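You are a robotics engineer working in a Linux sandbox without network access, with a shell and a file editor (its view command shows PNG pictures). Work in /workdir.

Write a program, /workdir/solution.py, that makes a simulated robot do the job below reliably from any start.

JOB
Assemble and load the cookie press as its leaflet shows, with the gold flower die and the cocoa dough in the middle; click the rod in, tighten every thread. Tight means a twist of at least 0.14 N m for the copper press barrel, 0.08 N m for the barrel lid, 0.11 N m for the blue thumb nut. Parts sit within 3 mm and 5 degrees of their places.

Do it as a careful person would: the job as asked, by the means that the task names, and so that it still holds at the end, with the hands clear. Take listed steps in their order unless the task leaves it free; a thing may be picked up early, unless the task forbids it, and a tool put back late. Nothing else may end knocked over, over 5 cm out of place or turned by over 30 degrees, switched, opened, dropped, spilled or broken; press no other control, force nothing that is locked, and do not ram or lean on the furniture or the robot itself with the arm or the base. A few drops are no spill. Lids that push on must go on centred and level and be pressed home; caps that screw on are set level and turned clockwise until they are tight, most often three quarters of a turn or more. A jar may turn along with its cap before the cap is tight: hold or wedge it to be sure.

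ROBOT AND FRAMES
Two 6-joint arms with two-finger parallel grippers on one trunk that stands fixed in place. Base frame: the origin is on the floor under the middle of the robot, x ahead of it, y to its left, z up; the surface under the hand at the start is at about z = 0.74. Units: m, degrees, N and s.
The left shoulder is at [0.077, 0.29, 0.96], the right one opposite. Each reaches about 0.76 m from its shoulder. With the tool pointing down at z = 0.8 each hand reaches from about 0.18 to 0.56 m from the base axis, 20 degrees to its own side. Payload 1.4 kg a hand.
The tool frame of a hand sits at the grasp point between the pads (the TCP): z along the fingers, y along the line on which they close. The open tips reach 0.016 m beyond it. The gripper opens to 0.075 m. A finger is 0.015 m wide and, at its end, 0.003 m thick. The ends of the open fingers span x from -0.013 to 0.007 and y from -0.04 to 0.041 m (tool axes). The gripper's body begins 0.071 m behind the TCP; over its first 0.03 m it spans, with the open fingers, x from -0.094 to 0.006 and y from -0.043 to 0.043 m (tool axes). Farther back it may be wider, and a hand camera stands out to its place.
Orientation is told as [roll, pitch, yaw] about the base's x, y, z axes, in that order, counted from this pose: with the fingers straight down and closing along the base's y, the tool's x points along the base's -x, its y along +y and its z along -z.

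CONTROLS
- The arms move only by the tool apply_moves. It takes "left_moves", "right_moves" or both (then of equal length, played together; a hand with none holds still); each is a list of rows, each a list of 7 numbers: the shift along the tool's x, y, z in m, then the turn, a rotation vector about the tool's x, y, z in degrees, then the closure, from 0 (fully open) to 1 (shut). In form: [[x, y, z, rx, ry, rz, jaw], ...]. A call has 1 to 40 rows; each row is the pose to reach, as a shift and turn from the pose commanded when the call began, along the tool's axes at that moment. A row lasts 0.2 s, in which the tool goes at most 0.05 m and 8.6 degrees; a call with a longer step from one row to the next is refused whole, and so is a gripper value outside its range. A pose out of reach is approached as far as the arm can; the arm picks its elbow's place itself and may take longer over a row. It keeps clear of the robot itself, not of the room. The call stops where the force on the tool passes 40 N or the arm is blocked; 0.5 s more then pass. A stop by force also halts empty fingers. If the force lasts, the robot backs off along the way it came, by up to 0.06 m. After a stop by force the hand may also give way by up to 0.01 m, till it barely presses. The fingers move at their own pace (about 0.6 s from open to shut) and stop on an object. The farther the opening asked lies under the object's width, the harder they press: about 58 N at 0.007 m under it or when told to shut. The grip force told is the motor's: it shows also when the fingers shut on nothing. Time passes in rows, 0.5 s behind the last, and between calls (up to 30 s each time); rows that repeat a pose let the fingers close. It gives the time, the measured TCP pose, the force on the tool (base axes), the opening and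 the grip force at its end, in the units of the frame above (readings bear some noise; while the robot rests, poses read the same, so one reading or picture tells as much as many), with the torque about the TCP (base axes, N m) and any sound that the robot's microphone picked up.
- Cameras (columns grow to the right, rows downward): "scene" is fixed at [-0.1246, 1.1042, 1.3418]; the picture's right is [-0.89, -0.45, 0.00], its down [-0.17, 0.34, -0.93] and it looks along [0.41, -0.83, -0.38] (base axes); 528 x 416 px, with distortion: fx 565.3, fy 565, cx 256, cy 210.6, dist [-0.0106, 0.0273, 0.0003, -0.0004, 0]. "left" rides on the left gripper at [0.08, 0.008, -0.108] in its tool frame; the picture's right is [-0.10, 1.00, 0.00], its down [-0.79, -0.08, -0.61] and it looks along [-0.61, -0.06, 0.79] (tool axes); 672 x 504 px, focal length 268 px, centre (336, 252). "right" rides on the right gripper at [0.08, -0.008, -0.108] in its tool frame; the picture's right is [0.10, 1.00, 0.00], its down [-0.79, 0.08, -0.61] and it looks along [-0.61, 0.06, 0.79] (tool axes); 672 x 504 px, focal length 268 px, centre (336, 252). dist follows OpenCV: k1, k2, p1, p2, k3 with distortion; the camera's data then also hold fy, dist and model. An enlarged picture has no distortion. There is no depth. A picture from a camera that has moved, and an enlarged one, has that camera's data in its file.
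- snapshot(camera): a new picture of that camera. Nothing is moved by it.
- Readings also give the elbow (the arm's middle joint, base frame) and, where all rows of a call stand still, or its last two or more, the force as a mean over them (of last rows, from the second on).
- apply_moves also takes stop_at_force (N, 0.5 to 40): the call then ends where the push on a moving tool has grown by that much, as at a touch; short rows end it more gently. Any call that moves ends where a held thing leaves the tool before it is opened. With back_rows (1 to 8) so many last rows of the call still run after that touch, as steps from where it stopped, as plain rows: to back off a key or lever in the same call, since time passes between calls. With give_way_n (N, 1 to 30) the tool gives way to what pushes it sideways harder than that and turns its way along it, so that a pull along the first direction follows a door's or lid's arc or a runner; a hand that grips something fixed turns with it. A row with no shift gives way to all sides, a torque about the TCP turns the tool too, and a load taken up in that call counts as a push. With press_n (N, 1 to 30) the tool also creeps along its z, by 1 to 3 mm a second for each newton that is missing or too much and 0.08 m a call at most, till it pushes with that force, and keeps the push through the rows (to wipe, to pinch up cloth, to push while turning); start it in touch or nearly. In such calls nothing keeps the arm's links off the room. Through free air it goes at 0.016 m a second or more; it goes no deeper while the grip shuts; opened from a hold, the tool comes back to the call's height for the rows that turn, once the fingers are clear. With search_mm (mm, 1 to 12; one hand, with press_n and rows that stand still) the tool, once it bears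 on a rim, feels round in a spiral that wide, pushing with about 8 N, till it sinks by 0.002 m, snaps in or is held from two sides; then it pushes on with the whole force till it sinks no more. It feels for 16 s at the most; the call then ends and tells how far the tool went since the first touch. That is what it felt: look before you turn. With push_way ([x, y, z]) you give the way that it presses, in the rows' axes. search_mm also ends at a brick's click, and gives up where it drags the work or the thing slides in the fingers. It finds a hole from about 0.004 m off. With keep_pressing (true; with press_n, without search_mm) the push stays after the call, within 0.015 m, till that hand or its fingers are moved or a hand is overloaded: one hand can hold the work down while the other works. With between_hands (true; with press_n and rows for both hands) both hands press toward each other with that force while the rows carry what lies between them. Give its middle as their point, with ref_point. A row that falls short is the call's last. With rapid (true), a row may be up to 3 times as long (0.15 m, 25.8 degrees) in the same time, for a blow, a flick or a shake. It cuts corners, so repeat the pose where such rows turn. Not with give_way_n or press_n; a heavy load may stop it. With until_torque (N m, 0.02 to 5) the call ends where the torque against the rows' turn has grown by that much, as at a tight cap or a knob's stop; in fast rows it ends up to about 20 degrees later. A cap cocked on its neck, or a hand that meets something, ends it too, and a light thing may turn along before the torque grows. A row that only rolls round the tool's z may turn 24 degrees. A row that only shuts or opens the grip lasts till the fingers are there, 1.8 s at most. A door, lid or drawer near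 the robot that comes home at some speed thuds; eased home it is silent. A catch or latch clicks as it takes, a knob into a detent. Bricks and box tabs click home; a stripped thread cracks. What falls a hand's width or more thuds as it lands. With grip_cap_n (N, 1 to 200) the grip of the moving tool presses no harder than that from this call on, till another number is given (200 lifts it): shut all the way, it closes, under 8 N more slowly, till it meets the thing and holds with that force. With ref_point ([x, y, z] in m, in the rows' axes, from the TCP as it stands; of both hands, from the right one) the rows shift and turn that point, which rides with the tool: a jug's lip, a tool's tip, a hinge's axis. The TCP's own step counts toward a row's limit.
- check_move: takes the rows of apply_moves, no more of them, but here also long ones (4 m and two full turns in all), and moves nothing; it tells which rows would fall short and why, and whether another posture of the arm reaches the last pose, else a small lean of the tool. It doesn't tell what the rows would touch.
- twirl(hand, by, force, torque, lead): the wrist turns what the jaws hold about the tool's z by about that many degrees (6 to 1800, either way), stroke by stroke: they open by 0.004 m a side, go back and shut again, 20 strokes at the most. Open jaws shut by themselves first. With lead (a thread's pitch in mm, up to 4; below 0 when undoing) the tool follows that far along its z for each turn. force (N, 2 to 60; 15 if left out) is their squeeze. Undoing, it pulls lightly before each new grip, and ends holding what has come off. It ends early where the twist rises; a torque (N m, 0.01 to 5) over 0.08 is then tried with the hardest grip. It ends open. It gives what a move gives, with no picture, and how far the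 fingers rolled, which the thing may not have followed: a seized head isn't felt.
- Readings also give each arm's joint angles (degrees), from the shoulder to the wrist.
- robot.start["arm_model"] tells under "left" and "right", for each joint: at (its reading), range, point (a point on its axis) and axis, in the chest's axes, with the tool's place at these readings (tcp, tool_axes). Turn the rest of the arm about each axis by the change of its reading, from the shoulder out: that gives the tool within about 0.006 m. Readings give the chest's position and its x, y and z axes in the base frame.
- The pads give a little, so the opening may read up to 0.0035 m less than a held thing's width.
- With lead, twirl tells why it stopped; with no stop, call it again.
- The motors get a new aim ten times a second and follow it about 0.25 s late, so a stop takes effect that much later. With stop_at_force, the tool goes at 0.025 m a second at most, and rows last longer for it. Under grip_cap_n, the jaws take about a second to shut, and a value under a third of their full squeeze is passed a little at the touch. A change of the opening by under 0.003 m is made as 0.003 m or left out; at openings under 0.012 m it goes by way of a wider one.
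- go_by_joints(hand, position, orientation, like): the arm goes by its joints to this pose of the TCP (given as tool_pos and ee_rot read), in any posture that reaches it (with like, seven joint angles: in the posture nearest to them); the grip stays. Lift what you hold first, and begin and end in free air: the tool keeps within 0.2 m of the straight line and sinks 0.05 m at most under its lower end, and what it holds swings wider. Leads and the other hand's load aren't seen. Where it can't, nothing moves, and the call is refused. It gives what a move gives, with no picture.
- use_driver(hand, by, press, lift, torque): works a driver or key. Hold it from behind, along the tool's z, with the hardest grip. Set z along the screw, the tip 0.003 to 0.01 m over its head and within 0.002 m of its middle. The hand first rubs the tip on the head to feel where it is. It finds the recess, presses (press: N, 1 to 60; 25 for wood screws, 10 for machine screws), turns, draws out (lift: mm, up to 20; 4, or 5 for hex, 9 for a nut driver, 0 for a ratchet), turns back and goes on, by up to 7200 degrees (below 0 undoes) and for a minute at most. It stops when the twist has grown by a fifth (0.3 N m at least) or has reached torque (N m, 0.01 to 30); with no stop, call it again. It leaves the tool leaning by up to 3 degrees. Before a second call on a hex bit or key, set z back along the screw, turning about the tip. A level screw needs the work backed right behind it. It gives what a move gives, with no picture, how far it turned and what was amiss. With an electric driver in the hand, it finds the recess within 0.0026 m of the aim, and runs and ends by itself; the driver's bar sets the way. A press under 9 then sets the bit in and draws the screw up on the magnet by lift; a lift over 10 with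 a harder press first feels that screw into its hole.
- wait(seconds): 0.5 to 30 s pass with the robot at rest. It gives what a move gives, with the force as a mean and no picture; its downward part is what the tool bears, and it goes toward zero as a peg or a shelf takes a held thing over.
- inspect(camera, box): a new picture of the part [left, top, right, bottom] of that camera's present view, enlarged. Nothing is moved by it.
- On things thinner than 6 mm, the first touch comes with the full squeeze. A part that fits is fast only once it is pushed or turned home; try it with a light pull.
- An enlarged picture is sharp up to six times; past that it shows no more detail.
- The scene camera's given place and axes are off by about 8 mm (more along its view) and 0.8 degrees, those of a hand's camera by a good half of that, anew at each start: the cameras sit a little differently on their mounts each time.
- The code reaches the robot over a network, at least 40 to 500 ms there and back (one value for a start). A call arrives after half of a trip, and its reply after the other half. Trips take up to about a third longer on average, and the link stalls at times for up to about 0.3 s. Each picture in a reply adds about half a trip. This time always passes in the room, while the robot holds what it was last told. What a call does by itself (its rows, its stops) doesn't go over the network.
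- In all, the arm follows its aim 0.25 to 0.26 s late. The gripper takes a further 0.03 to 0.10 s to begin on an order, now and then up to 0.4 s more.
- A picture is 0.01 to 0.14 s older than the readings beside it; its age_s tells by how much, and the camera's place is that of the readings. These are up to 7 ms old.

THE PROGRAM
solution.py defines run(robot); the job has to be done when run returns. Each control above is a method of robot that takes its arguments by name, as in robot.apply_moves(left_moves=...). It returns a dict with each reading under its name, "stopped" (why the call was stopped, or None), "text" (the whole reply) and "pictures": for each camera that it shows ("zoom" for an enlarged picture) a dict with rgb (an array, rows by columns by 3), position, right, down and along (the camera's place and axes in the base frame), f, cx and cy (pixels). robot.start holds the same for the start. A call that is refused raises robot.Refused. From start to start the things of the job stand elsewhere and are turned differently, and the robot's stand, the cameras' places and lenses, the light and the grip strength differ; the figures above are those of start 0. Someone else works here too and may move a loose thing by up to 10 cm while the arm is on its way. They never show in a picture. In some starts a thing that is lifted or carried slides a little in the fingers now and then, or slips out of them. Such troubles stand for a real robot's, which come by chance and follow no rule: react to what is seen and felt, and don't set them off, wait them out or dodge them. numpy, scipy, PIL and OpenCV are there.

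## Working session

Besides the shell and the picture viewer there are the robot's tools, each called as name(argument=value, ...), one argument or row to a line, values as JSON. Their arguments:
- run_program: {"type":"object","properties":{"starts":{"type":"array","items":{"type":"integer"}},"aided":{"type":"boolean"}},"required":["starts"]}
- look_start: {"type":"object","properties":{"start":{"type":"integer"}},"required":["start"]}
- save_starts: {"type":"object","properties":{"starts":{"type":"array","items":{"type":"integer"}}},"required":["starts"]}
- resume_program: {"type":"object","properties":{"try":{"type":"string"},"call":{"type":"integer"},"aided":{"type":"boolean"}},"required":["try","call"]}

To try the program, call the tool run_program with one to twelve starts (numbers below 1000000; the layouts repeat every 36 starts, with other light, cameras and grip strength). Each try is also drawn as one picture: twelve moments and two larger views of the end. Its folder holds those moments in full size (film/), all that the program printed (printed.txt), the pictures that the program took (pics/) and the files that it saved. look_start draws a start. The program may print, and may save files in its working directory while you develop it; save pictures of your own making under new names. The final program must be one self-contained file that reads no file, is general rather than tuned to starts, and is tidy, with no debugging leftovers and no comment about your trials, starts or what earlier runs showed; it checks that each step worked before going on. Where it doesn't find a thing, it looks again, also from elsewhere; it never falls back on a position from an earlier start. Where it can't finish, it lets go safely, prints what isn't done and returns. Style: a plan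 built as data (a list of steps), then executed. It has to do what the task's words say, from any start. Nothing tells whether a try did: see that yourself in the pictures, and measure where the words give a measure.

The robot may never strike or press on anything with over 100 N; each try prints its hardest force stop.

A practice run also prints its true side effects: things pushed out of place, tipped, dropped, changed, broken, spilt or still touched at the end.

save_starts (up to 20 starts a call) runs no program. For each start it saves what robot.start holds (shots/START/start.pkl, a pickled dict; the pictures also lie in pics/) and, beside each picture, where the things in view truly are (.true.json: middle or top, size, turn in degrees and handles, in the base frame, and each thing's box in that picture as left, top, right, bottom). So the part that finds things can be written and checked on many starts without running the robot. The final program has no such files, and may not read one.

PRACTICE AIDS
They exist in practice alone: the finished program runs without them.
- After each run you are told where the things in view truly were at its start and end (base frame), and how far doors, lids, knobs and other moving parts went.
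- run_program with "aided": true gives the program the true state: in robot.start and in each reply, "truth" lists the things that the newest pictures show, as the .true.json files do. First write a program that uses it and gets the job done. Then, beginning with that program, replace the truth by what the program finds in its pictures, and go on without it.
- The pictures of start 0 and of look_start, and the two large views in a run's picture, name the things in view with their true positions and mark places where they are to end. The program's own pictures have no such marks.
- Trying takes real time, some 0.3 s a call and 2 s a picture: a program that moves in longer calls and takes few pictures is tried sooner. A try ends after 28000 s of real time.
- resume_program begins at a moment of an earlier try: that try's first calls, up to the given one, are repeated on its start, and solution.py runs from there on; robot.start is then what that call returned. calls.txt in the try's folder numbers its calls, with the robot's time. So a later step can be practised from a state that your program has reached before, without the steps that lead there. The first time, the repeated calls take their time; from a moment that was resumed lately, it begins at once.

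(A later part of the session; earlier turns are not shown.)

```bash
cd /workdir && cat src/job.py
```

```text
PLAN = [
    ("survey", "table"),
    ("stand", "foot"),
    ("insert", "die"),
    ("insert", "barrel"),
    ("screw", "barrel"),
    ("insert", "honey"),
    ("insert", "cocoa"),
    ("insert", "honey"),
    ("insert", "piston"),
    ("insert", "rod"),
    ("click", "rod"),
    ("insert", "lid"),
    ("screw", "lid"),
    ("align", "rod"),
    ("insert", "handle"),
    ("insert", "nut"),
    ("screw", "nut"),
    ("leave", "press"),
]
ATTEMPTS = 6
DOUGH_BED, DOUGH_STEP = 0.02, 0.0294
PALM_POINT = np.array([-0.026, 0, -0.064])
ROD_LENGTH, TAP_FROM, TAP_STROKE, TAP_STEP = 0.094, 0.07, 0.09, 0.0005
SECOND_TRIES = np.array([(0.3, 0), (1.2, 0), (-0.7, 0), (2, 0), (0.6, 0.8), (0.6, -0.8), (-1.5, 0)]) * 0.0013


class Job:
    """The steps of the plan. Each can be begun again after trouble."""

    def __init__(self, robot):
        self.world = World(robot)
        self.eyes, self.planner, self.hands = Eyes(self.world), Planner(self.world), Hands(self.world)
        self.worker, self.foot, self.part, self.levels = None, None, None, {}

    def do(self, action, name):
        trouble = self.part = None
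        for _ in range(ATTEMPTS):
            if self.world.heard("crash"):
                raise Trouble("something has broken")
            try:
                if trouble:
                    self.recover(trouble)
                return getattr(self, action)(name)
            except (Trouble, self.world.robot.Refused) as error:
                print(f"{action} {name}: {error}")
                trouble = error
        raise trouble

    def loose(self, name):
        """The part of that name that is still to be put into the press."""
        self.part = self.part or next(thing for thing in self.world.things if thing.name == name and thing not in self.world.pressed)
        return self.part

    def survey(self, _):
        pictures = []
        for arm in self.world.arms:
            if arm.mount is arm.told_mount and not arm.find_mount(arm.adopt(self.world.robot.start["pictures"][arm.side])):
                arm.find_mount(arm.picture())
        for arm in self.world.arms[::-1]:
            pictures += self.eyes.look_round(arm, SURVEY[arm.side])
        missing = self.eyes.take_stock(pictures)
        if missing:
            for arm in self.world.arms[::-1]:
                pictures += self.eyes.look_round(arm, np.array(SURVEY[arm.side]) + [10, -3, 6, -6, 0, -20])
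            missing = self.eyes.take_stock(pictures)
        if missing:
            raise Trouble("not found: " + ", ".join(missing))

    def carrier(self, thing):
        return next((arm for arm in self.world.arms if arm.held is thing), None)

    def put_aside(self, thing, move):
        if not np.isfinite(move.cost):
            raise Trouble(f"neither hand can get at the {thing.name}")
        self.hands.take(thing, move)
        self.hands.set_down(move.arm, move.end)

    def stand(self, name):
        """Put the foot where one hand can work from above and the other reach in from the side."""
        world, planner = self.world, self.planner
        self.foot, world.pressed = world.named(name), []
        self.worker, in_the_way = planner.choose_site()
        for thing in in_the_way:
            anywhere = [(np.zeros(len(PARTS[thing.name].grasps)), PARTS[thing.name].grasps)] * 2
            self.put_aside(thing, planner.detour(thing, self.worker, anywhere))
        if np.linalg.norm((self.foot.T[:3, 3] - planner.site)[:2]) > 0.012:
            ends = planner.each_arm(planner.handling, self.foot, pose(planner.site))
            move = planner.best_move(self.foot, planner.each_arm(planner.handling, self.foot, self.foot.T), ends)
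            if not np.isfinite(move.cost):
                self.put_aside(self.foot, planner.detour(self.foot, self.worker, ends))
                move = planner.best_move(self.foot, planner.each_arm(planner.handling, self.foot, self.foot.T), ends)
            self.put_aside(self.foot, move)
        world.pressed = [self.foot]

    def entries(self, thing):
        """Poses in which a part can go into the press; the handle has to fit the square, and leave the rod free to be held."""
        entry = pose(apply(self.foot.T, PARTS[thing.name].entry * UP))
        if thing.name != "handle":
            return entry @ TURNS
        ends = spun(entry, azimuth(self.world.named("rod").T[:3, 0]) + np.arange(0, 360, 90))
        costs = np.array([self.planner.hold(self.worker, self.foot.T[:3, 3], azimuth(end[:3, 0]))[0] for end in ends[:2]])
        return ends[np.tile(costs <= costs.min() + 1, 2)]

    def fetch(self, thing):
        """Take a part in a grasp in which it can go into the press, by way of a free spot if that is easier."""
        planner = self.planner
        ends = planner.each_arm(planner.fitting, thing, self.entries(thing))
        for last in (False, True):
            move = planner.best_move(thing, planner.each_arm(planner.handling, thing, thing.T), ends)
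            aside = Move(np.inf) if last or move.cost < 7 or thing.name == "rod" else planner.detour(thing, self.worker, ends)
            if np.isfinite(move.cost) and move.cost <= aside.cost:
                return self.hands.take(thing, move)
            self.put_aside(thing, aside)

    def line_up(self, arm, thing):
        """Look at the press past the held part. Gives the part's poses at its entry and where it is let go."""
        world, hands, part = self.world, self.hands, PARTS[thing.name]
        ends = self.entries(thing)
        over = max(world.top() - ends[0, 2, 3], 0) + 0.008
        tools = ends @ inv(thing.grip)
        costs = self.planner.awkwardness(arm, tools, over, arm.width, [thing] + world.pressed)
        views = np.array([[shifted(tool, over * UP + part.view[0] * np.cross(tool[:3, 1], UP) + side * part.view[1] * tool[:3, 1])
                           for side in (1, -1)] for tool in tools])
        costs = costs[:, None] + 0.3 * self.planner.awkwardness(arm, views, 0, arm.width, [thing] + world.pressed)
        if not np.isfinite(costs.min()):
            raise Trouble(f"the {thing.name} cannot be put in as it is held")
        best = np.unravel_index(costs.argmin(), costs.shape)
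        hands.approach(arm, views[best], 0)
        hands.feel(arm)
        hands.spot(arm, self.foot, least=0.3)
        axes, target = ends[best[0], :3, :3], self.foot
        if thing.name in ("rod", "lid", "handle", "nut"):
            target = world.named("piston" if thing.name == "rod" else "rod")
            hands.spot(arm, target, LEANING, 0.25)
        if thing.name == "handle":
            self.read_square(arm, target)
            axes = rot(UP * wrap(angle_about(UP, axes[:, 0], target.T[:3, 0]), math.pi / 2)) @ axes
        level = apply(inv(target.T), self.foot.T[:3, 3])[2]
        entry = pose(apply(target.T, (level + max(part.entry, 0.21 * (thing.name == "lid"))) * UP), axes)
        entry[2, 3] = self.foot.T[2, 3] + part.entry
        base = self.foot if thing.name == "lid" else target
        end = pose([*apply(base.T, (part.release[0] + (base is target) * level) * UP)[:2], self.foot.T[2, 3] + part.release[0]], axes)
        arm.slide(shifted(entry, over * UP) @ inv(thing.grip), speed=0.012)
        return entry, end

    def read_square(self, arm, rod):
        """Measure how the square on the rod is turned."""
        square, body = Thing("square", rod.T, [SQUARE]), rod.body
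        rod.body = [solid for solid in body if solid[0] is not SQUARE]
        picture = self.hands.close_up(arm, square, 0.012)
        fits = [self.world.find(picture, square, [0.0003] * 3 + [0.002, 0.002, 0.2], guess=T, count=1) for T in spun(rod.T, range(0, 90, 15))]
        rod.body = body
        fit = max(filter(None, fits), key=lambda fit: fit.support, default=None)
        if fit:
            rod.T = pose(rod.T[:3, 3], fit.T[:3, :3])

    def insert(self, name):
        """Put a part into the press."""
        world, hands, part = self.world, self.hands, PARTS[name]
        thing = self.loose(name)
        if thing in world.pressed:
            return
        if not self.carrier(thing):
            self.fetch(thing)
        arm = self.carrier(thing)
        for shift in SECOND_TRIES:
            entry, end = self.line_up(arm, thing)
            shift = shift[0] * np.cross(arm.tool[:3, 1], UP) + shift[1] * arm.tool[:3, 1]
            hands.bring(arm, shifted(entry, shift + 0.003 * UP))
            for _ in range(3):
                shift += hands.sight(arm)
                miss = (world.pose_of(thing) - shifted(entry, shift))[:3, 3]
                if np.linalg.norm(miss * [1, 1, 0.3]) < 0.0008:
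                    break
                hands.bring(arm, shifted(entry, shift), 0.0006)
            hands.lower(arm, shifted(entry, shift), shifted(end, shift), 0.002 if part.entry > 0.21 or name == "rod" else 0.003)
            if self.entered(arm):
                break
            hands.rise(arm, world.top() + 0.008 - world.pose_of(thing)[2, 3])
        else:
            raise Trouble(f"the {name} does not go in")
        hands.let_go(arm, 0.03 if name == "piston" else min(part.opening + 0.006, 0.075))
        thing.T = pose([*end[:2, 3], self.foot.T[2, 3] + self.rest_height(thing)], end[:3, :3])
        lowest = apply(arm.tool, [0, 0, 0.016])[2]
        hands.rise(arm, max(world.top(), thing.corners()[:, 2].max()) + 0.012 - lowest)
        if not (self.in_place(thing, arm) or name == "die" and self.prod(thing)):
            raise Lost(thing, "in its place")

    def entered(self, arm):
        """Whether the held part is far enough in to be let go. The foot's mouth is shallow, so there it has to look centred too."""
        name, shallow = arm.held.name, arm.held.name in ("die", "barrel")
        if shallow:
            self.hands.sight(arm)
        at = (self.world.pose_of(arm.held) - self.foot.T)[:3, 3]
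        if at[2] < PARTS[name].release[1] and not (shallow and np.linalg.norm(at[:2]) > 0.002):
            return True
        return name in THREADS and self.caught(arm)

    def prod(self, die):
        """Push down, with the tips of the shut fingers, a die that hangs aslant in the foot. Tells whether it is in place then."""
        world, hands, arm = self.world, self.hands, self.worker
        if not world.on_press(die.middle(), 0.005):
            return False
        tools = TURNS @ top_grasps(PARTS["die"].rest, [0])[0]
        tool = tools[self.planner.awkwardness(arm, pose(self.foot.T[:3, 3]) @ tools, 0.03, 0, [die, self.foot]).argmin()]
        hands.approach(arm, shifted(tool, self.foot.T[:3, 3]), 0.03, 0.001)
        hands.spot(arm, self.foot, least=0.3)
        arm.slide(shifted(tool, self.foot.T[:3, 3] + 0.022 * UP), within=0.0015)
        arm.slide(shifted(tool, self.foot.T[:3, 3]), speed=0.003)
        hands.rise(arm, 0.03)
        return self.in_place(die)

    def caught(self, arm):
        """Try with a light lift whether the held part's thread has taken, so that the press comes along; if so, set it back."""
        world, hands, foot = self.world, self.hands, self.foot
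        hands.spot(arm, foot, least=0.3)
        low, before = world.pose_of(arm.held), arm.tool
        hands.rise(arm, 0.012)
        picture = hands.close_up(arm, foot, 0.015)
        fits = [world.find(picture, foot, NEARBY * [0.6, 0.6, 0.6, 3, 3, 1], guess=T, count=1) for T in (foot.T, arm.tool @ inv(before) @ foot.T)]
        left, lifted = [fit.merit if fit else 0 for fit in fits]
        if lifted < max(left, 0.3):
            return False
        hands.lower(arm, world.pose_of(arm.held), shifted(low, -0.005 * UP), 0.003)
        return True

    def rest_height(self, thing):
        return PARTS[thing.name].rest or DOUGH_BED + DOUGH_STEP * sum(PARTS[other.name].force is None for other in self.world.pressed)

    def peer(self, aside, turn):
        """Bring the working hand's camera over the press, at a distance from its axis."""
        arm, axis = self.worker, self.foot.T[:3, 3] * [1, 1, 0]
        yaws = azimuth(axis - arm.base) + turn + np.arange(-30, 31, 15)
        tools = np.array([pose(axis + (0.08 - aside) * heading(yaw) + (self.world.top() + 0.035) * UP, hand_axes(yaw, -lean))
                          for yaw in yaws for lean in (0, 15, 30)])
        costs = self.planner.awkwardness(arm, tools, 0, 0.075)
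        if np.isfinite(costs.min()):
            self.hands.approach(arm, tools[costs.argmin()], 0, 0.075)
        return arm

    def in_place(self, thing, arm=None):
        """Look, if need be from several sides, whether a part lies where it should in the press; if so it belongs to it from now on."""
        world, brittle, before = self.world, PARTS[thing.name].force is None, thing.T
        world.pressed.append(thing)
        height = self.rest_height(thing) - DOUGH_STEP * brittle
        thing.T = upright(before, apply(self.foot.T, height * UP))
        views = [(0.012, 0), (0.012, 60), (0.012, -60)] if brittle else [(0.07, 0), (0.07, 70), (0.05, -70)]
        for view in ([None] if arm and not brittle else []) + views:
            eye = self.peer(*view) if view else arm
            try:
                self.hands.spot(eye, self.foot, least=0.3)
                self.hands.spot(eye, thing, PERCHED, 0.35)
            except Lost:
                continue
            at = inv(self.foot.T) @ thing.T
            if abs(at[2, 3] - height) < (0.008 if brittle else 0.0045) and np.linalg.norm(at[:2, 3]) < 0.004 and tilt(at) < (9 if brittle else 4.5):
                return True
        world.pressed.remove(thing)
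        return False

    def click(self, name):
        """Tap the rod home with the palm, from a little nearer each time; a lasting push would crush the dough."""
        world, hands, arm = self.world, self.hands, self.worker
        rod = world.named(name)
        if not world.heard("snap"):
            tools = pose(apply(rod.T, ROD_LENGTH * UP)) @ TURNS @ pose(axes=FINGERS_DOWN) @ pose(-PALM_POINT)
            costs = self.planner.awkwardness(arm, tools, TAP_FROM, 0.05, world.pressed)
            if not np.isfinite(costs.min()):
                raise Trouble("the hand cannot get over the rod")
            hands.approach(arm, tools[costs.argmin()], TAP_FROM, 0.05)
            hands.spot(arm, self.foot, least=0.3)
            hands.spot(arm, rod, PERCHED, 0.3)
            touch = pose([*apply(rod.T, ROD_LENGTH * UP)[:2], self.foot.T[2, 3] + PARTS[name].rest + ROD_LENGTH], tools[costs.argmin(), :3, :3])
            arm.slide(shifted(touch, TAP_FROM * UP) @ pose(-PALM_POINT), within=0.0015, point=PALM_POINT, rise=1)
            arm.relax()
            for _ in range(50):
                arm.flick(TAP_STROKE, TAP_STEP)
                if arm.stopped or world.heard("snap") or world.heard("crash"):
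                    break
            hands.rise(arm, touch[2, 3] + TAP_STROKE - apply(arm.tool, PALM_POINT)[2])
        if not world.heard("snap"):
            raise Trouble("the rod did not click")
        rod.T = shifted(rod.T, -0.002 * UP)

    def align(self, name):
        """Turn the rod, if need be, so that the handle can lie across the way by which the other hand will come to hold it."""
        world, hands, planner, rod = self.world, self.hands, self.planner, self.world.named(name)
        for _ in range(3):
            arm = self.peer(0.07, 0)
            hands.spot(arm, self.foot, least=0.3)
            hands.spot(arm, rod, LEANING, 0.25)
            self.read_square(arm, rod)
            axis, yaw = self.foot.T[:3, 3], azimuth(rod.T[:3, 0])
            least, hold = planner.hold(arm, axis)
            if hold is None:
                raise Trouble("the other hand cannot reach the rod")
            if min(planner.hold(arm, axis, yaw + turn)[0] for turn in (0, 90)) < least + 1.3:
                return
            turn = wrap(azimuth(hold[:3, 2]) - yaw, 90)
            middle = np.mean(planner.sweep(arm, world.named("nut"), axis + PARTS["nut"].rest * UP))
            start, end = spun(pose(axis), [middle - turn / 2, middle + turn / 2]) @ top_grasps(0.175, [0])[0]
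            hands.approach(arm, start, 0.048, PARTS[name].opening)
            arm.slide(start, within=0.0012, point=PAD)
            hands.shut(arm, rod, 20)
            arm.slide(end, speed=0.02)
            arm.set_jaw(PARTS[name].opening)
            rod.T = spun(rod.T, [turn])[0]
            hands.rise(arm, 0.048)
        raise Trouble("the rod does not turn")

    def hold_rod(self):
        """Take hold of the rod under the handle with the other hand, so that it cannot turn with the nut."""
        world, hands, rod = self.world, self.hands, self.world.named("rod")
        holder = world.other(self.worker)
        tool = self.planner.hold(self.worker, self.foot.T[:3, 3], azimuth(world.named("handle").T[:3, 0]))[1]
        if tool is None:
            raise Trouble("the other hand cannot reach the rod")
        hold = shifted(tool, -self.foot.T[:3, 3])
        hands.approach(holder, tool @ pose([0, 0, -0.06]), 0, PARTS["rod"].opening)
        for back, spread in ((0.025, 1.3 * ON_TABLE), (0, NEARBY)):
            hands.spot(holder, self.foot, spread, 0.3)
            holder.slide(shifted(hold, self.foot.T[:3, 3]) @ pose([0, 0, -back]), within=0.001 + back / 10, point=PAD)
        holder.anchored = True
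        hands.shut(holder, rod, FULL_GRIP)
        return holder.q

    def release_rod(self):
        holder = self.world.other(self.worker)
        if holder.anchored:
            holder.set_jaw(PARTS["rod"].opening)
            holder.slide(holder.tool @ pose([0, 0, -0.06]))
            holder.anchored = False

    def screw(self, name):
        """Run a part down its thread stroke by stroke and tighten it, pushing so that the foot cannot turn along."""
        world, hands, arm = self.world, self.hands, self.worker
        thing, part, thread = world.named(name), PARTS[name], THREADS[name]
        other = self.hold_rod() if name == "nut" else None
        yaws = self.planner.sweep(arm, thing, thing.T[:3, 3], other)
        if len(yaws) < 8:
            raise Trouble(f"there is no room to turn the {name}")
        grasps = spun(np.eye(4), yaws) @ thread.grasp
        tools = pose(thing.T[:3, 3] + 0.026 * UP) @ grasps
        best = self.planner.awkwardness(arm, tools, 0, part.opening, world.pressed).argmin()
        above, grasp = tools[best], grasps[best]
        hands.approach(arm, above, 0, part.opening)
        self.levels.setdefault(name, self.level(arm, thing))
        arm.slide(pose(thing.T[:3, 3]) @ grasp)
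        sweep, stiff, tight = yaws[0] - yaws[-1], False, False
        while not tight:
            left = 360 * thread.turns - 40 - thing.screwed
            if left < -400:
                raise Trouble(f"the {name} does not get tight")
            if left > 20 and not stiff:
                stroke = min(left, sweep)
                grip = hands.turn_to(arm, thing, yaws[0] - (sweep - stroke) / 2)
                angles = np.linspace(0, stroke, int(stroke / (45 if thread.push else 110)) + 2)[1:]
                stiff = hands.twist(arm, thing, grip, angles, thread.push, 0.6 * thread.twist) is not None
            else:
                stroke = min(70, sweep)
                grip = hands.turn_to(arm, thing, yaws[0] - (sweep - stroke) / 2)
                twist = hands.twist(arm, thing, grip, np.arange(5, stroke + 1, 5), 1.3 * thread.push, thread.twist)
                stiff, tight = False, twist is not None and twist > thread.twist
            arm.set_jaw(part.opening)
        hands.rise(arm, above[2, 3] - arm.tool[2, 3])
        arm.slide(above, speed=0.02)
        self.release_rod()
        if self.levels[name] - self.level(arm, thing) < part.rest - thread.seat - 0.0025:
            raise Trouble(f"the {name} is not screwed home")
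        thing.T = self.foot.T @ pose(thread.seat * UP)
        if name != "nut":
            self.foot.body.append((thing.body[0][0], pose(thread.seat * UP)))
            world.things.remove(thing)
            world.pressed.remove(thing)

    def level(self, arm, thing):
        """Measure how high a part sits on the press."""
        self.hands.spot(arm, self.foot, least=0.3)
        self.hands.spot(arm, thing, PERCHED, 0.3)
        return (inv(self.foot.T) @ thing.T)[2, 3]

    def leave(self, _):
        for arm in self.world.arms:
            self.world.park(arm)

    def recover(self, trouble):
        """Get the hands clear, put down what cannot be used as it is held, and look for what is lost."""
        world, hands = self.world, self.hands
        lost = trouble.thing if isinstance(trouble, Lost) else None
        for arm in sorted(world.arms, key=lambda arm: arm.anchored):
            if arm.anchored:
                self.release_rod()
                continue
            if arm.held and not hands.holds(arm):
                lost = arm.held
                hands.let_go(arm, PARTS[lost.name].opening)
            elif not arm.held and arm.jaw > 0.99:
                arm.set_jaw(min(arm.width + 0.016, 0.075))
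            low = min(apply(arm.tool, [0, 0, 0.016])[2], arm.held.corners(world.pose_of(arm.held))[:, 2].min() if arm.held else 9)
            near = world.pressed and np.linalg.norm((arm.tool - self.foot.T)[:2, 3]) < 0.07
            if low < (world.top() + 0.008 if near else TABLE + 0.05):
                hands.rise(arm, (world.top() + 0.012 if near else TABLE + 0.055) - low)
        for arm in world.arms:
            if arm.held is lost is not None:
                self.release_unseen(arm)
            elif arm.held and not lost and arm.held.name != "rod":
                self.put_back(arm)
        if lost:
            self.find_again(lost)

    def release_unseen(self, arm):
        """Open the fingers on a brittle part that no longer shows between them, low over a free spot in case it is still there."""
        thing, last = arm.held, self.world.pose_of(arm.held)
        try:
            self.put_back(arm)
        except Lost:
            thing.T = last
        if arm.held:
            self.hands.let_go(arm, PARTS[thing.name].opening)

    def put_back(self, arm):
        thing = arm.held
        lies = np.array([T @ turn for T in self.planner.lies(thing, self.worker) for turn in TURNS])
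        costs = self.planner.awkwardness(arm, lies @ inv(thing.grip), PARTS[thing.name].rise, opening_for(thing)) if len(lies) else [np.inf]
        if np.isfinite(min(costs)):
            self.hands.set_down(arm, lies[np.argmin(costs)])

    def find_again(self, thing):
        world = self.world
        if thing in world.pressed:
            self.eyes.look_for(self.foot)
        elif thing is self.part and world.on_press(thing.middle(), 0.07) and self.in_place(thing):
            return
        elif thing.name == "rod":
            holder = world.named("rod holder")
            if self.eyes.look_for(holder):
                thing.T = shifted(holder.T, 0.008 * UP)
        elif not self.eyes.look_for(thing) and not world.on_press(thing.middle()):
            raise Lost(thing, "to be seen anywhere")

    def give_up(self):
        """Leave nothing in the hands, and the hands clear."""
        for step in (lambda: self.recover(Trouble()), lambda: self.leave(None)):
            try:
                step()
            except (Trouble, self.world.robot.Refused) as error:
                print(f"while letting go: {error}")


def run(robot):
    job = Job(robot)
    for count, (action, name) in enumerate(PLAN):
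        try:
            job.do(action, name)
        except (Trouble, robot.Refused) as error:
            job.give_up()
            print(f"Stopped, as {error}. Not done: " + ", ".join(" ".join(step) for step in PLAN[count:]))
            return
    print("The cookie press is assembled and loaded.")
```

```bash
cd /workdir && cat src/world.py src/parts.py
```

```text
LIFTS = np.radians([(0, -8, 0, 4, 0, 0), (0, -8, -8, 12, 0, 0), (0, -18, 0, 6, 0, 0), (0, -18, -14, 20, 0, 0), (0, -30, 0, 5, 0, 0),
                    (0, -30, -20, 20, 0, 0), (0, -45, -10, 10, 0, 0)])


class Thing:
    """Something on the table: a list of (shape, pose) pairs and the pose T of the whole."""

    def __init__(self, name, T=None, shapes=None):
        self.name, self.T = name, T
        self.body = [(shape, np.eye(4)) for shape in shapes or SHAPES[name]]
        self.grip, self.screwed = None, 0.0

    def solids(self, T=None):
        T = self.T if T is None else T
        return [(shape, T @ at) for shape, at in self.body]

    def corners(self, T=None):
        return np.vstack([apply(at, shape.corners) for shape, at in self.solids(T)])

    def middle(self, T=None):
        corners = self.corners(T)
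        return (corners.min(0) + corners.max(0)) / 2

    def distance(self, points):
        return np.min([shape.distance(apply(inv(at), points)) for shape, at in self.solids()], 0)


class World:
    """What the robot knows of the table, and moves that keep clear of it."""

    def __init__(self, robot):
        self.robot = robot
        self.left, self.right = self.arms = [Arm(robot, "left"), Arm(robot, "right")]
        self.things, self.pressed = [], []
        self.shelf = Thing("shelf", np.eye(4))
        self.table = None

    def named(self, name):
        return next(thing for thing in self.things if thing.name == name)

    def heard(self, sound):
        return any(sound in arm.heard for arm in self.arms)

    def on_press(self, point, within=0.03):
        return bool(self.pressed) and np.linalg.norm((point - self.pressed[0].T[:3, 3])[:2]) < within

    def top(self):
        """How high the press reaches."""
        return max(thing.corners()[:, 2].max() for thing in self.pressed)

    def move(self, thing, T):
        """Note a thing's new pose; the foot takes along what is built on it."""
        for rider in self.pressed[1:] if thing.name == "foot" else []:
            rider.T = T @ inv(thing.T) @ rider.T
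        thing.T = T

    def press(self):
        """The foot and all that is built on it, as one thing."""
        whole = Thing("press", self.pressed[0].T, [FOOT])
        whole.body = [(shape, inv(whole.T) @ T) for thing in self.pressed for shape, T in thing.solids()]
        return whole

    def inside(self, points):
        """How far the points lie within the table's outline."""
        return -(points[..., :2] @ self.table[:, :2].T + self.table[:, 2]).max(-1)

    def ground(self, thing, point):
        """The height above the table at which a thing would stand at a point."""
        for bed in self.standing():
            if bed.name in BEDS.get(thing.name, ()) and bed.distance(np.r_[point[:2], TABLE + 0.002]) < 0:
                return BEDS[thing.name][bed.name]
        return 0.0

    def other(self, arm):
        return self.right if arm is self.left else self.left

    def standing(self):
        return [thing for thing in self.things if thing.T is not None and thing.grip is None]

    def clearance(self, arm, q, width=None, ignore=(), alone=False):
        """Least distance of the arm from everything else for each posture in q; alone leaves out its load and the other arm."""
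        centres, radii = arm.balls(q, width)
        guard = np.r_[radii[:-9] + 0.02, radii[-9] + 0.002]
        room = np.minimum((centres[..., 2] - radii - TABLE + 0.006).min(-1), (self.shelf.distance(centres[..., :-8, :]) - guard).min(-1))
        if not alone:
            room = np.minimum(room, self.apart(arm, q, width, self.other(arm).q) - 0.005)
        if arm.held and not alone:
            tool = arm.chain.forward(q)
            corners = np.einsum("...ij,nj->...ni", tool[..., :3, :3], arm.held.corners(arm.held.grip)) + tool[..., None, :3, 3]
            room = np.minimum(room, corners[..., 2].min(-1) - TABLE + 0.01)
            centres, radii = np.concatenate([centres, corners], -2), np.r_[radii, np.zeros(corners.shape[-2])]
        for thing in self.standing():
            corners = thing.corners()
            near = np.all((centres > corners.min(0) - 0.08) & (centres < corners.max(0) + 0.08), -1)
            if thing not in ignore and near.any():
                distance = np.full(near.shape, 0.08)
                distance[near] = thing.distance(centres[near])
                room = np.minimum(room, (distance - radii).min(-1))
        return room

    def apart(self, arm, q, width, others):
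        """Least distance of the arm from the other one, whose joint angles are given."""
        (mine, radii), (theirs, sizes) = arm.balls(q, width), self.other(arm).balls(others)
        distance = np.linalg.norm(mine[..., radii > 0.003, None, :] - theirs[sizes > 0.003], axis=-1)
        return (distance - radii[radii > 0.003, None] - sizes[sizes > 0.003]).min((-1, -2))

    def ways_up(self, arm, q):
        """Joint paths that lift the hand from a posture, the lowest first: straight up, or by raising the arm."""
        ways = [np.array([q, np.clip(q + lift, arm.chain.low + 0.03, arm.chain.high - 0.03)]) for lift in LIFTS]
        path, room = arm.chain.solve(np.array([shifted(arm.chain.forward(q), height * UP) for height in np.arange(1, 9) * 0.03]))
        ways += [np.vstack([q, path[:count]]) for count in (2, 4, 6, 8) if room[:count].min() > 0.03]
        return [q[None]] + sorted(ways, key=lambda way: arm.chain.forward(way[-1])[2, 3])

    def travel(self, arm, goal, speed=0.035):
        """Go to a pose by the joints, rising over whatever is in the way."""
        end, room = arm.chain.solve(goal)
        if room < -0.02:
            raise Trouble(f"the {arm.side} arm cannot reach there")
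        ends = self.clearance(arm, np.array([arm.q, end]))
        ups, downs = self.ways_up(arm, arm.q), self.ways_up(arm, end)
        best = np.inf, None
        for a, b in sorted(np.ndindex(len(ups), len(downs)), key=lambda ab: (max(ab), sum(ab))):
            via = np.vstack([ups[a], downs[b][::-1]])
            path = np.vstack([np.linspace(p, n, int(np.abs(n - p).max() / 0.035) + 2)[1:] for p, n in zip(via, via[1:])])
            at = arm.chain.forward(path)[:, :3, 3]
            gone = np.cumsum(np.linalg.norm(np.diff(at, axis=0, prepend=[arm.tool[:3, 3]]), axis=1))
            wanted = np.minimum(np.minimum(ends[0] + 0.15 * gone, ends[1] + 0.15 * (gone[-1] - gone)) - 0.002, 0.022)
            clear = self.clearance(arm, path)
            if clear.min() > min(*ends, 0.006) - 0.003 and (wanted - clear).max() < best[0]:
                best = (wanted - clear).max(), path
            if best[0] <= 0:
                break
        if best[1] is None:
            raise Trouble(f"the {arm.side} arm has no free way")
        if arm.adrift and ends[0] > 0.012:
            arm.regain_aim()
        arm.follow(best[1], speed if best[0] < 0.008 else speed / 2)
        arm.expect_free()
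        if arm.adrift and ends[1] > 0.012:
            arm.regain_aim()
            arm.follow([end], speed)

    def park(self, arm):
        goal = pose(arm.base + 0.25 * heading(25 * arm.sign) + 0.98 * UP, hand_axes(25 * arm.sign))
        if gap(arm.tool, goal)[0] > 0.03:
            self.travel(arm, goal)

    def covers(self, picture, thing):
        """Solids that may hide a part of the thing, in the camera's frame."""
        back = inv(picture.T)
        pixels = picture.project(apply(back, thing.corners(self.pose_of(thing))))
        found = list(picture.hand)
        for other in self.things:
            if other is not thing and other.T is not None and not (thing.name == "press" and other in self.pressed):
                for shape, T in other.solids(back @ self.pose_of(other)):
                    theirs = picture.project(apply(T, shape.corners))
                    if np.all(theirs.max(0) > pixels.min(0) - 8) and np.all(theirs.min(0) < pixels.max(0) + 8):
                        found.append((shape, T))
        other = self.other(picture.arm)
        return found + [(shape, back @ T) for shape, T in other.hand_solids() + self.shelf.solids()]

    def pose_of(self, thing):
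        for arm in self.arms:
            if arm.held is thing:
                thing.T = arm.tool @ thing.grip
        return thing.T

    def find(self, picture, thing, spread, axes=np.eye(3), guess=None, count=3):
        """Fit a thing near where it should be; spread is along and about the axes. The fit's T is in the base frame."""
        guess = self.pose_of(thing) if guess is None else guess
        back = inv(picture.T)
        fit = locate(picture, thing.body, back @ guess, back @ pose(thing.middle(guess), axes), spread,
                     self.covers(picture, thing), count)
        if fit:
            fit.T = picture.T @ fit.T
        return fit

    def calibrate(self, sightings, pictures):
        """Joint offsets, the arms' stands and the things' places from sightings: (picture, thing, its middle in the camera's frame)."""
        things = list({id(thing): thing for _, thing, _ in sightings}.values())
        which = np.array([things.index(thing) for _, thing, _ in sightings])
        side = np.array([self.arms.index(picture.arm) for picture, _, _ in sightings])
        readings = np.array([picture.reading for picture, _, _ in sightings])
        seen = np.array([point for _, _, point in sightings])
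        middles = np.array([thing.middle() for thing in things])
        sizes = np.array([np.ptp(thing.corners(), axis=0).max() for thing in things])[which]
        far = np.linalg.norm(seen, axis=1)
        doubt = np.tile([0.035] * 6 + [0.003] * 3 + [0.006] * 2 + [0.004] * 3, 2)

        def errors(x):
            places = middles + np.c_[x[28:].reshape(-1, 2), np.zeros(len(things))]
            miss = np.zeros(seen.shape)
            for k, arm in enumerate(self.arms):
                offsets, chain, mount = arm.corrected(x[14 * k:14 * k + 14])
                T = chain.forward(readings[side == k] + offsets) @ mount
                miss[side == k] = np.einsum("nji,nj->ni", T[:, :3, :3], places[which[side == k]] - T[:, :3, 3]) - seen[side == k]
            deep = np.sum(miss * seen, 1) / far
            across = (miss - deep[:, None] * seen / far[:, None]) / (0.0005 + 0.002 * far[:, None])
            return np.r_[across.ravel(), deep / (0.001 + 0.0015 * far ** 2 / sizes)], x[:28] / doubt

        x = np.r_[self.left.errors, self.right.errors, np.zeros(2 * len(things))]
        for scale in (20, 5, 2, 1.5):
            weights = 1 / np.sqrt(1 + (errors(x)[0] / scale) ** 2)
            x = optimize.least_squares(lambda x: np.concatenate([e * w for e, w in zip(errors(x), (weights, 1))]), x,
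                                       x_scale=0.01, max_nfev=8).x
        for arm, found in zip(self.arms, x[:28].reshape(2, 14)):
            arm.errors = found
            arm.offsets, arm.chain, arm.mount = arm.corrected(found)
        for thing, shift in zip(things, x[28:].reshape(-1, 2)):
            thing.T = shifted(thing.T, [*shift, 0])
        for picture in pictures:
            picture.arm.place(picture)


SPINS = np.arange(0, 360, 15)
TURNS = spun(np.eye(4), SPINS)


def top_grasps(tip, leans):
    """Tool poses in an upright part's frame, with the lowest corner of the fingers at the height tip."""
    grasps = []
    for lean in leans:
        axes = hand_axes(0, -lean)
        pad = np.array([0.001 + 0.003 * math.sin(math.radians(lean)), 0, 0.012])
        grasps.append(pose([*-(axes @ pad)[:2], tip - (FINGER[:4] @ axes[2]).min() / 1000], axes))
    return np.array(grasps)


def wall_grasps(leans):
    """Tool poses across the barrel's wall, as high as its collar and the palm allow."""
    pad = spatial.ConvexHull(FINGER[:, [0, 2]] / 1000).equations
    collar = np.array([(x, 0, 0.099) for x in np.linspace(-0.011, 0.011, 5)])
    grasps = []
    for lean in leans:
        for flip in (0, math.pi):
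            axes = hand_axes(0, -lean) @ rot(flip * UP)
            for height in (0.072, 0.064, 0.056, 0.048):
                grasp = pose(height * UP - 0.001 * axes[:, 2], axes)
                beside = (apply(inv(grasp), collar)[:, [0, 2]] @ pad[:, :2].T + pad[:, 2]).max(1).min()
                if beside > 0.004 and apply(inv(grasp), BARREL.corners)[:, 2].min() > -0.06:
                    grasps.append(grasp)
                    break
    return np.array(grasps)


class Part:
    """How a part is handled. Lengths are given in mm, and heights are those of its bottom in the press.

    width, tip, force: where and how hard the fingers hold it (no force: it is brittle). lean: how far the hand may lean
    at the press. view: from how far ahead and aside the hand looks at the press. entry: where the part is lined up.
    release: between which heights it is let go. rest: where it then comes to lie."""

    def __init__(self, shapes, width, tip, force, lean=0, view=(0, 0), entry=0, release=(0, 0), rest=0, rise=30, grasps=None):
        self.shapes, self.force = shapes, force
        self.width, self.tip, self.entry, self.rest, self.rise = np.array([width, tip, entry, rest, rise]) / 1000
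        self.view, self.release = np.array([view, release]) / 1000
        self.opening = min(self.width + 0.016, 0.075)
        self.grasps = top_grasps(self.tip, (-10, 0, 10, 20, 27, 34, 40, 45, 50)) if grasps is None else grasps
        self.fit = np.degrees(np.arccos(-self.grasps[:, 2, 2])) < lean + 0.5
        self.turns, self.askew = np.array([TURNS] * len(self.grasps)), np.zeros(len(TURNS))


class Bar(Part):
    """A part that is not round. It can be taken by an end too, and swings into line when the fingers close on it askew."""

    def __init__(self, *arguments):
        super().__init__(*arguments)
        pivots = [np.eye(4)] * len(self.grasps) + [pose([-0.028, 0, 0])] * 4
        self.grasps = np.array(pivots) @ np.vstack([self.grasps, self.grasps[-4:]])
        self.fit = np.r_[self.fit, [False] * 4]
        angles = np.arange(-45, 46, 15)
        self.turns = np.array([[end @ turn @ inv(pivot) for end in spun(np.eye(4), (0, 180)) for turn in spun(pivot, angles)]
                               for pivot in pivots])
        self.askew = np.tile(np.abs(angles), 2)


class Thread:
    """A thread: its pitch and the seat of its part in mm, its turns, and the grasp, grip, push and twist that it is tightened with."""

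    def __init__(self, pitch, seat, turns, tip, lean, force, push, twist):
        self.pitch, self.seat, self.turns, self.force, self.push, self.twist = pitch / 1000, seat / 1000, turns, force, push, twist
        self.grasp = top_grasps(tip / 1000, [lean])[0]


PARTS = {
    "foot": Part([FOOT], 57, 19, 30),
    "die": Part([DIE], 47, 2.5, 20, 20, (0, 60), 36.5, (30.5, 35), 17),
    "barrel": Part([BARREL], 48, 103.5, FULL_GRIP, 62, (0, 75), 36.5, (25, 34.5), 30, 50, wall_grasps(range(30, 141, 10))),
    "honey": Part([DOUGH], 39, 16, None, 34, (0, 50), 141, (124, 131)),
    "cocoa": Part([DOUGH], 39, 16, None, 34, (0, 50), 141, (124, 131)),
    "piston": Part([PISTON], 18, 15, 25, 20, (0, 50), 141, (120, 130), 108.2),
    "rod": Part([SHAFT, SQUARE, STUD], 10, 45, FULL_GRIP, 50, (0, 15), 138, (123, 128.5), 121, 50),
    "lid": Part([LID], 56.4, 7, 30, 27, (40, 0), 204, (126, 135), 131),
    "handle": Bar([HANDLE], 20, 4, 30, 27, (0, 28), 216.5, (194, 198.5), 191),
    "nut": Part([NUT], 25.4, 5, 25, 27, (28, 0), 216.5, (206, 212), 209.7),
}
THREADS = {
    "barrel": Thread(3, 23.8, 2, 103.5, 0, 40, 12, 0.25),
    "lid": Thread(3, 124.5, 2, 5, -10, 40, 12, 0.2),
    "nut": Thread(1, 203.5, 6, 5, 0, 22, 0, 0.2),
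}
STANDS = {"plate": [PLATE], "rod holder": [ROD_HOLDER], "die holder": [DIE_HOLDER], "other die": [DIE], "shelf": [SHELF]}
SHAPES = {**STANDS, **{name: part.shapes for name, part in PARTS.items()}}
BEDS = {"honey": {"plate": 0.0037}, "cocoa": {"plate": 0.0037}, "die": {"die holder": 0.02}, "die holder": {"die": 0, "other die": 0},
        "plate": {"honey": 0, "cocoa": 0}, "rod holder": {"rod": 0}}
WHOLE_PRESS = [Turned([(0, 0), (40, 0), (29, 16), (29, 147), (0, 147)], [], []), Turned([(0, 0), (12, 0), (12, 215), (0, 215)], [], [])]
```

```bash
cd /workdir && cat src/arm.py
```

```text
TABLE = 0.74
FINGER = np.array([(6.5, 0, 15.7), (-4.6, 0, 15.8), (-16.9, 0, 2.2), (-34.6, 0, -24.9), (6.45, 2.5, 15.25), (7.6, 6.6, -13.2),
                   (9.3, 20, -49.7), (6.1, 1.7, 15.8), (7, 0, -50), (-50, 0, -50), (-4.6, 2.5, 15.3), (-45, 18, -50)])
PALM = Block([(x, y, z) for x in (-94, 9) for y in (-50, 50) for z in (-62, -125)])
FINGER_BALLS = np.array([(5, 1.5, 14.5, 1.5), (-3, 1.5, 14.5, 1.5), (4.5, 2, 7, 2.5), (-9, 2, 7, 2), (4, 2.5, -2, 3),
                         (-17, 2, -2, 2.5), (4, 3.5, -15, 4), (-12, 3.5, -15, 4), (-27, 3, -15, 4), (1, 7, -32, 7),
                         (-22, 7, -32, 7), (-44, 5, -32, 6), (-3, 11, -52, 11), (-35, 11, -52, 11), (-62, 8, -48, 9),
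                         (-92, 8, -58, 9)]) / 1000
HAND_BALLS = np.array([(x, y, -86, 15) for x in (-9, -44, -79) for y in (-28, 0, 28)]
                      + [(-44, 0, -122, 32), (-44, 0, -160, 34), (15, 0, -118, 14), (50, 0, -122, 14),
                         (88, 0, -121, 24)]) / 1000
FRICTION = np.radians([0.2, 0.8, 0.5, 0.2, 0.22, 0.22])
SCATTER = np.radians([0.06, 0.17, 0.3, 0.13, 0.05, 0.1])
SLACK = np.radians([0.12, 0, 0, 0, 0.2, 0.4])
STIFFNESS = np.array([80, 80, 80, 10, 10, 10])
FULL_GRIP = 200
ROW = 0.048, 8.4


class Trouble(Exception):
    """A step did not go as it should."""


class Lost(Trouble):
    """A thing is not where it should be."""

    def __init__(self, thing, where):
        super().__init__(f"the {thing.name} is not {where}")
        self.thing = thing


class Lines(Block):
    """Edges that hide nothing."""

    def hides(self, points, eye):
        return np.zeros(len(points), bool)


class Arm:
    """One arm with its camera. Joint angles q and poses are true ones: the readings plus the offsets found."""

    def __init__(self, robot, side):
        start = robot.start
        self.robot, self.side = robot, side
        self.sign = 1 if side == "left" else -1
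        self.chain = self.told = Chain(start["arm_model"][side], pose(start["chest position"], np.array(start["chest axes"]).T))
        self.base = self.chain.points[0] * [1, 1, 0]
        self.offsets, self.errors, self.heard = np.zeros(6), np.zeros(14), ""
        self.note(start)
        along, right = unit([-0.6095, -0.06 * self.sign, 0.7905]), unit([-0.098 * self.sign, 0.9952, 0])
        self.told_mount = camera_pose({"position": [0.0798, 0.008 * self.sign, -0.1077], "right": right,
                                       "down": np.cross(along, right), "along": along})
        self.mount = self.seen_mount = self.told_mount
        self.aim, self.adrift = self.reading, False
        self.friction, self.sag, self.way = FRICTION.copy(), np.zeros(6), np.zeros(6)
        self.doubt = np.array([np.diag([0.004, 0.25 * friction]) ** 2 for friction in FRICTION])
        self.jaw, self.held, self.strained, self.anchored = 0.0, None, False, False
        self.fingers = [Block(FINGER * [1, s, 1]) for s in (-1, 1)]

    def note(self, reply):
        told = {key[len(self.side) + 1:]: value for key, value in reply.items() if key.startswith(self.side + "_")}
        self.reading = self.told.solve(pose(told["tool_pos"], hand_axes(*told["ee_rot"][::-1])))[0]
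        self.width, self.squeeze = told["width"], told["grasp_force"]
        self.force, self.torque = np.array(told.get("mean force", told["ft_force"])), np.array(told["torque"])
        self.stopped = reply["stopped"] or ("out of reach" if self.side + " hand out of reach" in reply["text"] else None)
        self.heard += " ".join(line for line in reply["text"].splitlines() if "heard" in line)

    @property
    def q(self):
        return self.reading + self.offsets

    @property
    def tool(self):
        return self.chain.forward(self.q)

    def hand_solids(self):
        tool = self.tool
        return [(finger, tool @ pose([0, s * self.width / 2, 0])) for finger, s in zip(self.fingers, (-1, 1))] + [(PALM, tool)]

    def balls(self, q, width=None):
        """Centres [..., n, 3] and radii of balls that cover the hand, wrist and arm."""
        links = self.chain.links(q)
        tool = links[..., 5, :, :] @ self.chain.tool
        half = np.array([0, (max(self.width, 0.0751 * (1 - self.jaw)) if width is None else width) / 2, 0, 0])
        hand = np.vstack([FINGER_BALLS + half, (FINGER_BALLS + half) * [1, -1, 1, 1], HAND_BALLS])
        centres = [np.einsum("...ij,nj->...ni", tool[..., :3, :3], hand[:, :3]) + tool[..., None, :3, 3]]
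        p = self.chain.points
        on_links = [(1, p[1:2] + np.outer([0.5, 0.75, 1], p[2] - p[1])), (2, p[2:3] + np.outer([0.25, 0.5, 0.75, 1], p[3] - p[2])),
                    (3, np.array([p[4] + 0.02 * unit(p[4] - self.chain.wrist)]))]
        for link, points in on_links:
            T = links[..., link, :, :]
            centres.append(np.einsum("...ij,nj->...ni", T[..., :3, :3], points) + T[..., None, :3, 3])
        return np.concatenate(centres, -2), np.r_[hand[:, 3], np.full(8, 0.042)]

    def send(self, aims, **options):
        """Play commanded joint angles as rows."""
        aims = np.clip(aims, self.told.low, self.told.high)
        for _ in range(3):
            tools = self.chain.forward(np.vstack([self.aim, aims]))
            counts = [int(max(np.divide(gap(a, b), ROW)) / (3 if options.get("rapid") else 1)) + 1 for a, b in zip(tools, tools[1:])]
            aims = np.vstack([np.linspace(a, b, n + 1)[1:] for a, b, n in zip(np.vstack([self.aim, aims]), aims, counts)])
        for part in np.split(aims, range(40, len(aims), 40)):
            steps = inv(self.chain.forward(self.aim)) @ self.chain.forward(part)
            rows = np.c_[steps[:, :3, 3], np.degrees(rotvec(steps[:, :3, :3])), np.full(len(part), self.jaw)]
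            self.note(self.robot.apply_moves(**{self.side + "_moves": rows.tolist()}, **options))
            self.aim = part[-1]
            if self.stopped or "press_n" in options or "give_way_n" in options:
                self.lose_aim()
                break

    def lose_aim(self):
        self.aim, self.adrift, self.way = self.reading + self.sag, True, np.zeros(6)
        self.doubt[:, 0, 0] += 1e-4

    def regain_aim(self):
        if self.adrift:
            T = self.told.forward(self.reading)
            self.note(self.robot.go_by_joints(hand=self.side, position=T[:3, 3].tolist(), orientation=rpy(T[:3, :3]).tolist()))
            self.aim, self.adrift, self.sag, self.way = self.told.solve(T)[0], False, np.zeros(6), np.zeros(6)

    def follow(self, path, speed, steady=False, learn=True, push=0.0, **options):
        """Move along joint angles at a speed in m a row, leading each joint by its friction and by a downward push in N."""
        path = np.vstack([self.q, path])
        tools = self.chain.forward(path)
        shift = np.linalg.norm(np.diff(tools[:, :3, 3], axis=0), axis=1)
        turn = np.linalg.norm(rotvec(np.swapaxes(tools[:-1, :3, :3], 1, 2) @ tools[1:, :3, :3]), axis=1)
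        turn = np.maximum(turn, np.abs(np.diff(path, axis=0)).max(1))
        rows = np.r_[0, np.cumsum(np.maximum(shift / speed, turn / min(0.4 if options.get("rapid") else 0.14 if steady else 0.1, 5 * speed)) + 1e-9)]
        count = int(rows[-1] * (1 if steady else 1.5)) + (1 if steady else 2)
        share = np.arange(count + 1) / count
        share = share if steady else share ** 2 * (3 - 2 * share)
        goals = np.stack([np.interp(share * rows[-1], rows, joint) for joint in path.T], 1)
        aims, mark, way = [], goals[0], np.zeros(6)
        for goal in goals[1:]:
            moves = np.abs(goal - mark) > 5e-4
            way, mark = np.where(moves, np.sign(goal - mark), way), np.where(moves, goal, mark)
            aims.append(goal - self.offsets + self.sag + self.friction * way + (self.bearing(goal, (0, 0, 0), push) if push else 0))
        before, self.way, self.strained = self.reading, way, True
        self.send(np.array(aims), **options)
        self.doubt[:, 0, 0] += 1e-4 * shift.sum() + 1e-7
        if learn and not (self.stopped or options or push):
            surprise = np.clip(self.aim - self.reading - self.sag - self.friction * way, -0.02, 0.02)
            stuck = np.abs(self.reading - before) < 5e-4
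            surprise = np.where(stuck, np.abs(goals[-1] - goals[0]).clip(0, 0.003) * way, surprise)
            self.learn(surprise, np.abs(mark - goals[0]) > 5e-4, 0.002 + 0.06 * speed)

    def learn(self, surprise, moved, noise):
        """A Kalman step for each joint's sag and friction, from how far it ended off its expected place."""
        effect = np.stack([moved, self.way * moved], 1)
        spread = np.einsum("jab,jb->ja", self.doubt, effect)
        gain = spread / (np.sum(spread * effect, 1) + noise ** 2)[:, None]
        self.doubt -= gain[:, :, None] * spread[:, None]
        self.sag = np.clip(self.sag + gain[:, 0] * surprise, -0.04, 0.04)
        self.friction = np.clip(self.friction + gain[:, 1] * surprise, 0.3 * FRICTION, 2.5 * FRICTION)

    def line(self, goal, start=None):
        """Joint angles along the straight way to a pose."""
        start = self.tool if start is None else start
        shift, turn = gap(start, goal)
        count = int(max(shift / 0.004, turn / 2)) + 1
        path, room = self.chain.solve(np.array([between(start, goal, (k + 1) / count) for k in range(count)]))
        if room[-1] < -0.02:
            raise Trouble(f"the {self.side} arm cannot reach there")
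        return path

    def slide(self, goal, within=None, point=(0, 0, 0), speed=0.008, rise=0.45):
        """Go straight to a pose; with within, correct until a point of the tool is that near, its height counting by rise."""

        def miss(q):
            tool = self.chain.forward(q)
            return np.r_[(apply(goal, point) - apply(tool, point)) * [1, 1, rise], 0.04 * rotvec(goal[:3, :3] @ tool[:3, :3].T)]

        if gap(self.tool, goal)[0] > 0.004 or gap(self.tool, goal)[1] > 1.5:
            self.follow(self.line(goal), speed)
            self.expect_free()
        for attempt in range(8 if within else 0):
            if np.linalg.norm(miss(self.q)) < within * (1 + attempt / 6):
                break
            if attempt > 1 and np.linalg.norm(miss(self.q)) > 0.012:
                raise Trouble(f"the {self.side} hand does not get to its place")
            self.nudge(miss)

    def nudge(self, miss):
        """Correct a small miss, a function of the joint angles, with the joints that do it with the least scatter."""
        now = miss(self.q)
        J = np.array([(now - miss(self.q + 1e-4 * joint)) / 1e-4 for joint in np.eye(6)]).T
        choices = []
        for used in np.array(list(np.ndindex((2,) * 6))[1:]):
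            step = np.linalg.lstsq(J * used, now, rcond=1e-6)[0] * used
            choices.append((np.sum((J @ step - now) ** 2) + np.sum((J * SCATTER * used) ** 2), step))
        self.follow([self.q + min(choices, key=lambda choice: choice[0])[1]], 0.01, steady=True)
        self.expect_free()

    def bearing(self, q, point, force):
        """How far each joint has to be aimed beyond its place for a point of the tool to push down with a force."""
        heights = apply(np.eye(4), [apply(T, point) for T in self.chain.forward(np.vstack([q, q + 1e-4 * np.eye(6)]))])[:, 2]
        return -force * (heights[1:] - heights[0]) / 1e-4 / STIFFNESS

    def flick(self, depth, lower):
        """Aim that far down and at once back, to a little lower than before; the hand follows a little over half of the way."""
        top = self.chain.forward(self.aim)
        self.send(self.chain.solve(np.array([shifted(top, -depth * UP), shifted(top, -lower * UP)]))[0], rapid=True)

    def expect_free(self):
        if self.stopped:
            raise Trouble(f"the {self.side} arm was stopped: {self.stopped}")

    def rest(self):
        """Take a fresh reading."""
        self.note(self.robot.wait(seconds=0.5))
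        return self

    def relax(self):
        """Aim each joint at where it is, so that it rests in the middle of its friction."""
        if self.strained:
            self.way, self.strained = np.zeros(6), False
            self.send(np.array([self.reading + self.sag]))

    def open_on_the_way(self, opening):
        self.jaw = float(np.clip(1 - opening / 0.0751, 0, 1))

    def set_jaw(self, opening, force=None):
        """Open to a width, or shut (opening 0) with a force."""
        self.relax()
        self.jaw = float(np.clip(1 - opening / 0.0751, 0, 1))
        self.doubt[:, 0, 0] += 1e-5
        self.send(np.array([self.aim] * 2), **({} if force is None else {"grip_cap_n": force}))

    def pinch(self, width):
        """Hold something brittle with a few newtons: close to its width, and a millimetre farther if that is hardly felt.

        The jaws go by whole millimetres, and squeeze hard if they end short of what was asked: so ask a little less."""
        aim = width + 0.0001
        for _ in range(2):
            self.set_jaw(width + 0.006, FULL_GRIP)
            aim = self.width - math.floor((self.width - aim + 0.001) * 1000) / 1000
            self.jaw = 1 - (aim + 0.00035) / 0.0751
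            self.send(np.array([self.aim]))
            if self.squeeze + self.rest().squeeze > 1.8:
                return
            aim -= 0.0005

    def picture(self, points=None):
        """A new picture, enlarged round the points if any are given; T is the camera's pose."""
        box = None
        if points is not None:
            seen = apply(inv(self.tool @ self.mount), points)
            pixels = 267.6 * seen[:, :2] / np.maximum(seen[:, 2:], 0.02) + [336, 252]
            low, high = np.clip(pixels.min(0), 0, [672, 504]), np.clip(pixels.max(0), 0, [672, 504])
            size = np.array([4, 3]) * int(np.clip(np.max((high - low) / [4, 3]) + 1, 28, 168))
            corner = np.clip((low + high - size) / 2, 0, [672, 504] - size).astype(int)
            box = [*corner.tolist(), *(corner + size).tolist()] if size[0] < 600 else None
        if box:
            data = self.robot.inspect(camera=self.side, box=box)["pictures"]["zoom"]
        else:
            data = self.robot.snapshot(camera=self.side)["pictures"][self.side]
        return self.adopt(data)

    def adopt(self, data):
        self.reading = self.told.solve(camera_pose(data) @ inv(self.told_mount))[0]
        picture = Picture(data)
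        picture.arm, picture.reading = self, self.reading
        self.place(picture)
        picture.hand = [(shape, inv(picture.T) @ T) for shape, T in self.hand_solids()]
        return picture

    def place(self, picture):
        picture.T, picture.maps = self.chain.forward(picture.reading + self.offsets) @ self.mount, {}

    def corrected(self, errors):
        """Joint offsets, kinematics and camera mount for errors of the joints (6), the stand (5) and the camera's aim (3)."""
        foot = pose(self.told.points[0])
        stand = foot @ pose(errors[6:9], rot([*errors[9:11], 0])) @ inv(foot)
        chain = self.told.moved(stand)
        chain.low, chain.high = chain.low + errors[:6], chain.high + errors[:6]
        return errors[:6], chain, pose(axes=rot(errors[11:])) @ self.seen_mount

    def find_mount(self, picture):
        """Place the camera on the hand by the edges of the open fingers."""
        body = []
        for s in (-1, 1):
            v = FINGER * [1, s, 1] + [0, s * self.width * 500, 0]
            lines = [(0.9 * v[a] + 0.1 * v[b], 0.1 * v[a] + 0.9 * v[b]) for a, b in ((0, 1), (1, 2), (2, 3), (4, 5), (5, 6))]
            body.append((Lines(v, lines + [(v[7] - [0, 0.4, 0], v[7] + [0, 0.4, 0])]), np.eye(4)))
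        guess = inv(self.told_mount)
        fit = locate(picture, body, guess, pose(axes=guess[:3, :3]), [0.005] * 3 + [0.008] * 3)
        if fit is None or fit.support < 0.5:
            return False
        self.mount = self.seen_mount = inv(fit.T)
        return True


def camera_pose(data):
    u, _, v = np.linalg.svd(np.array([data["right"], data["down"], data["along"]]).T)
    return pose(data["position"], u @ v)
```

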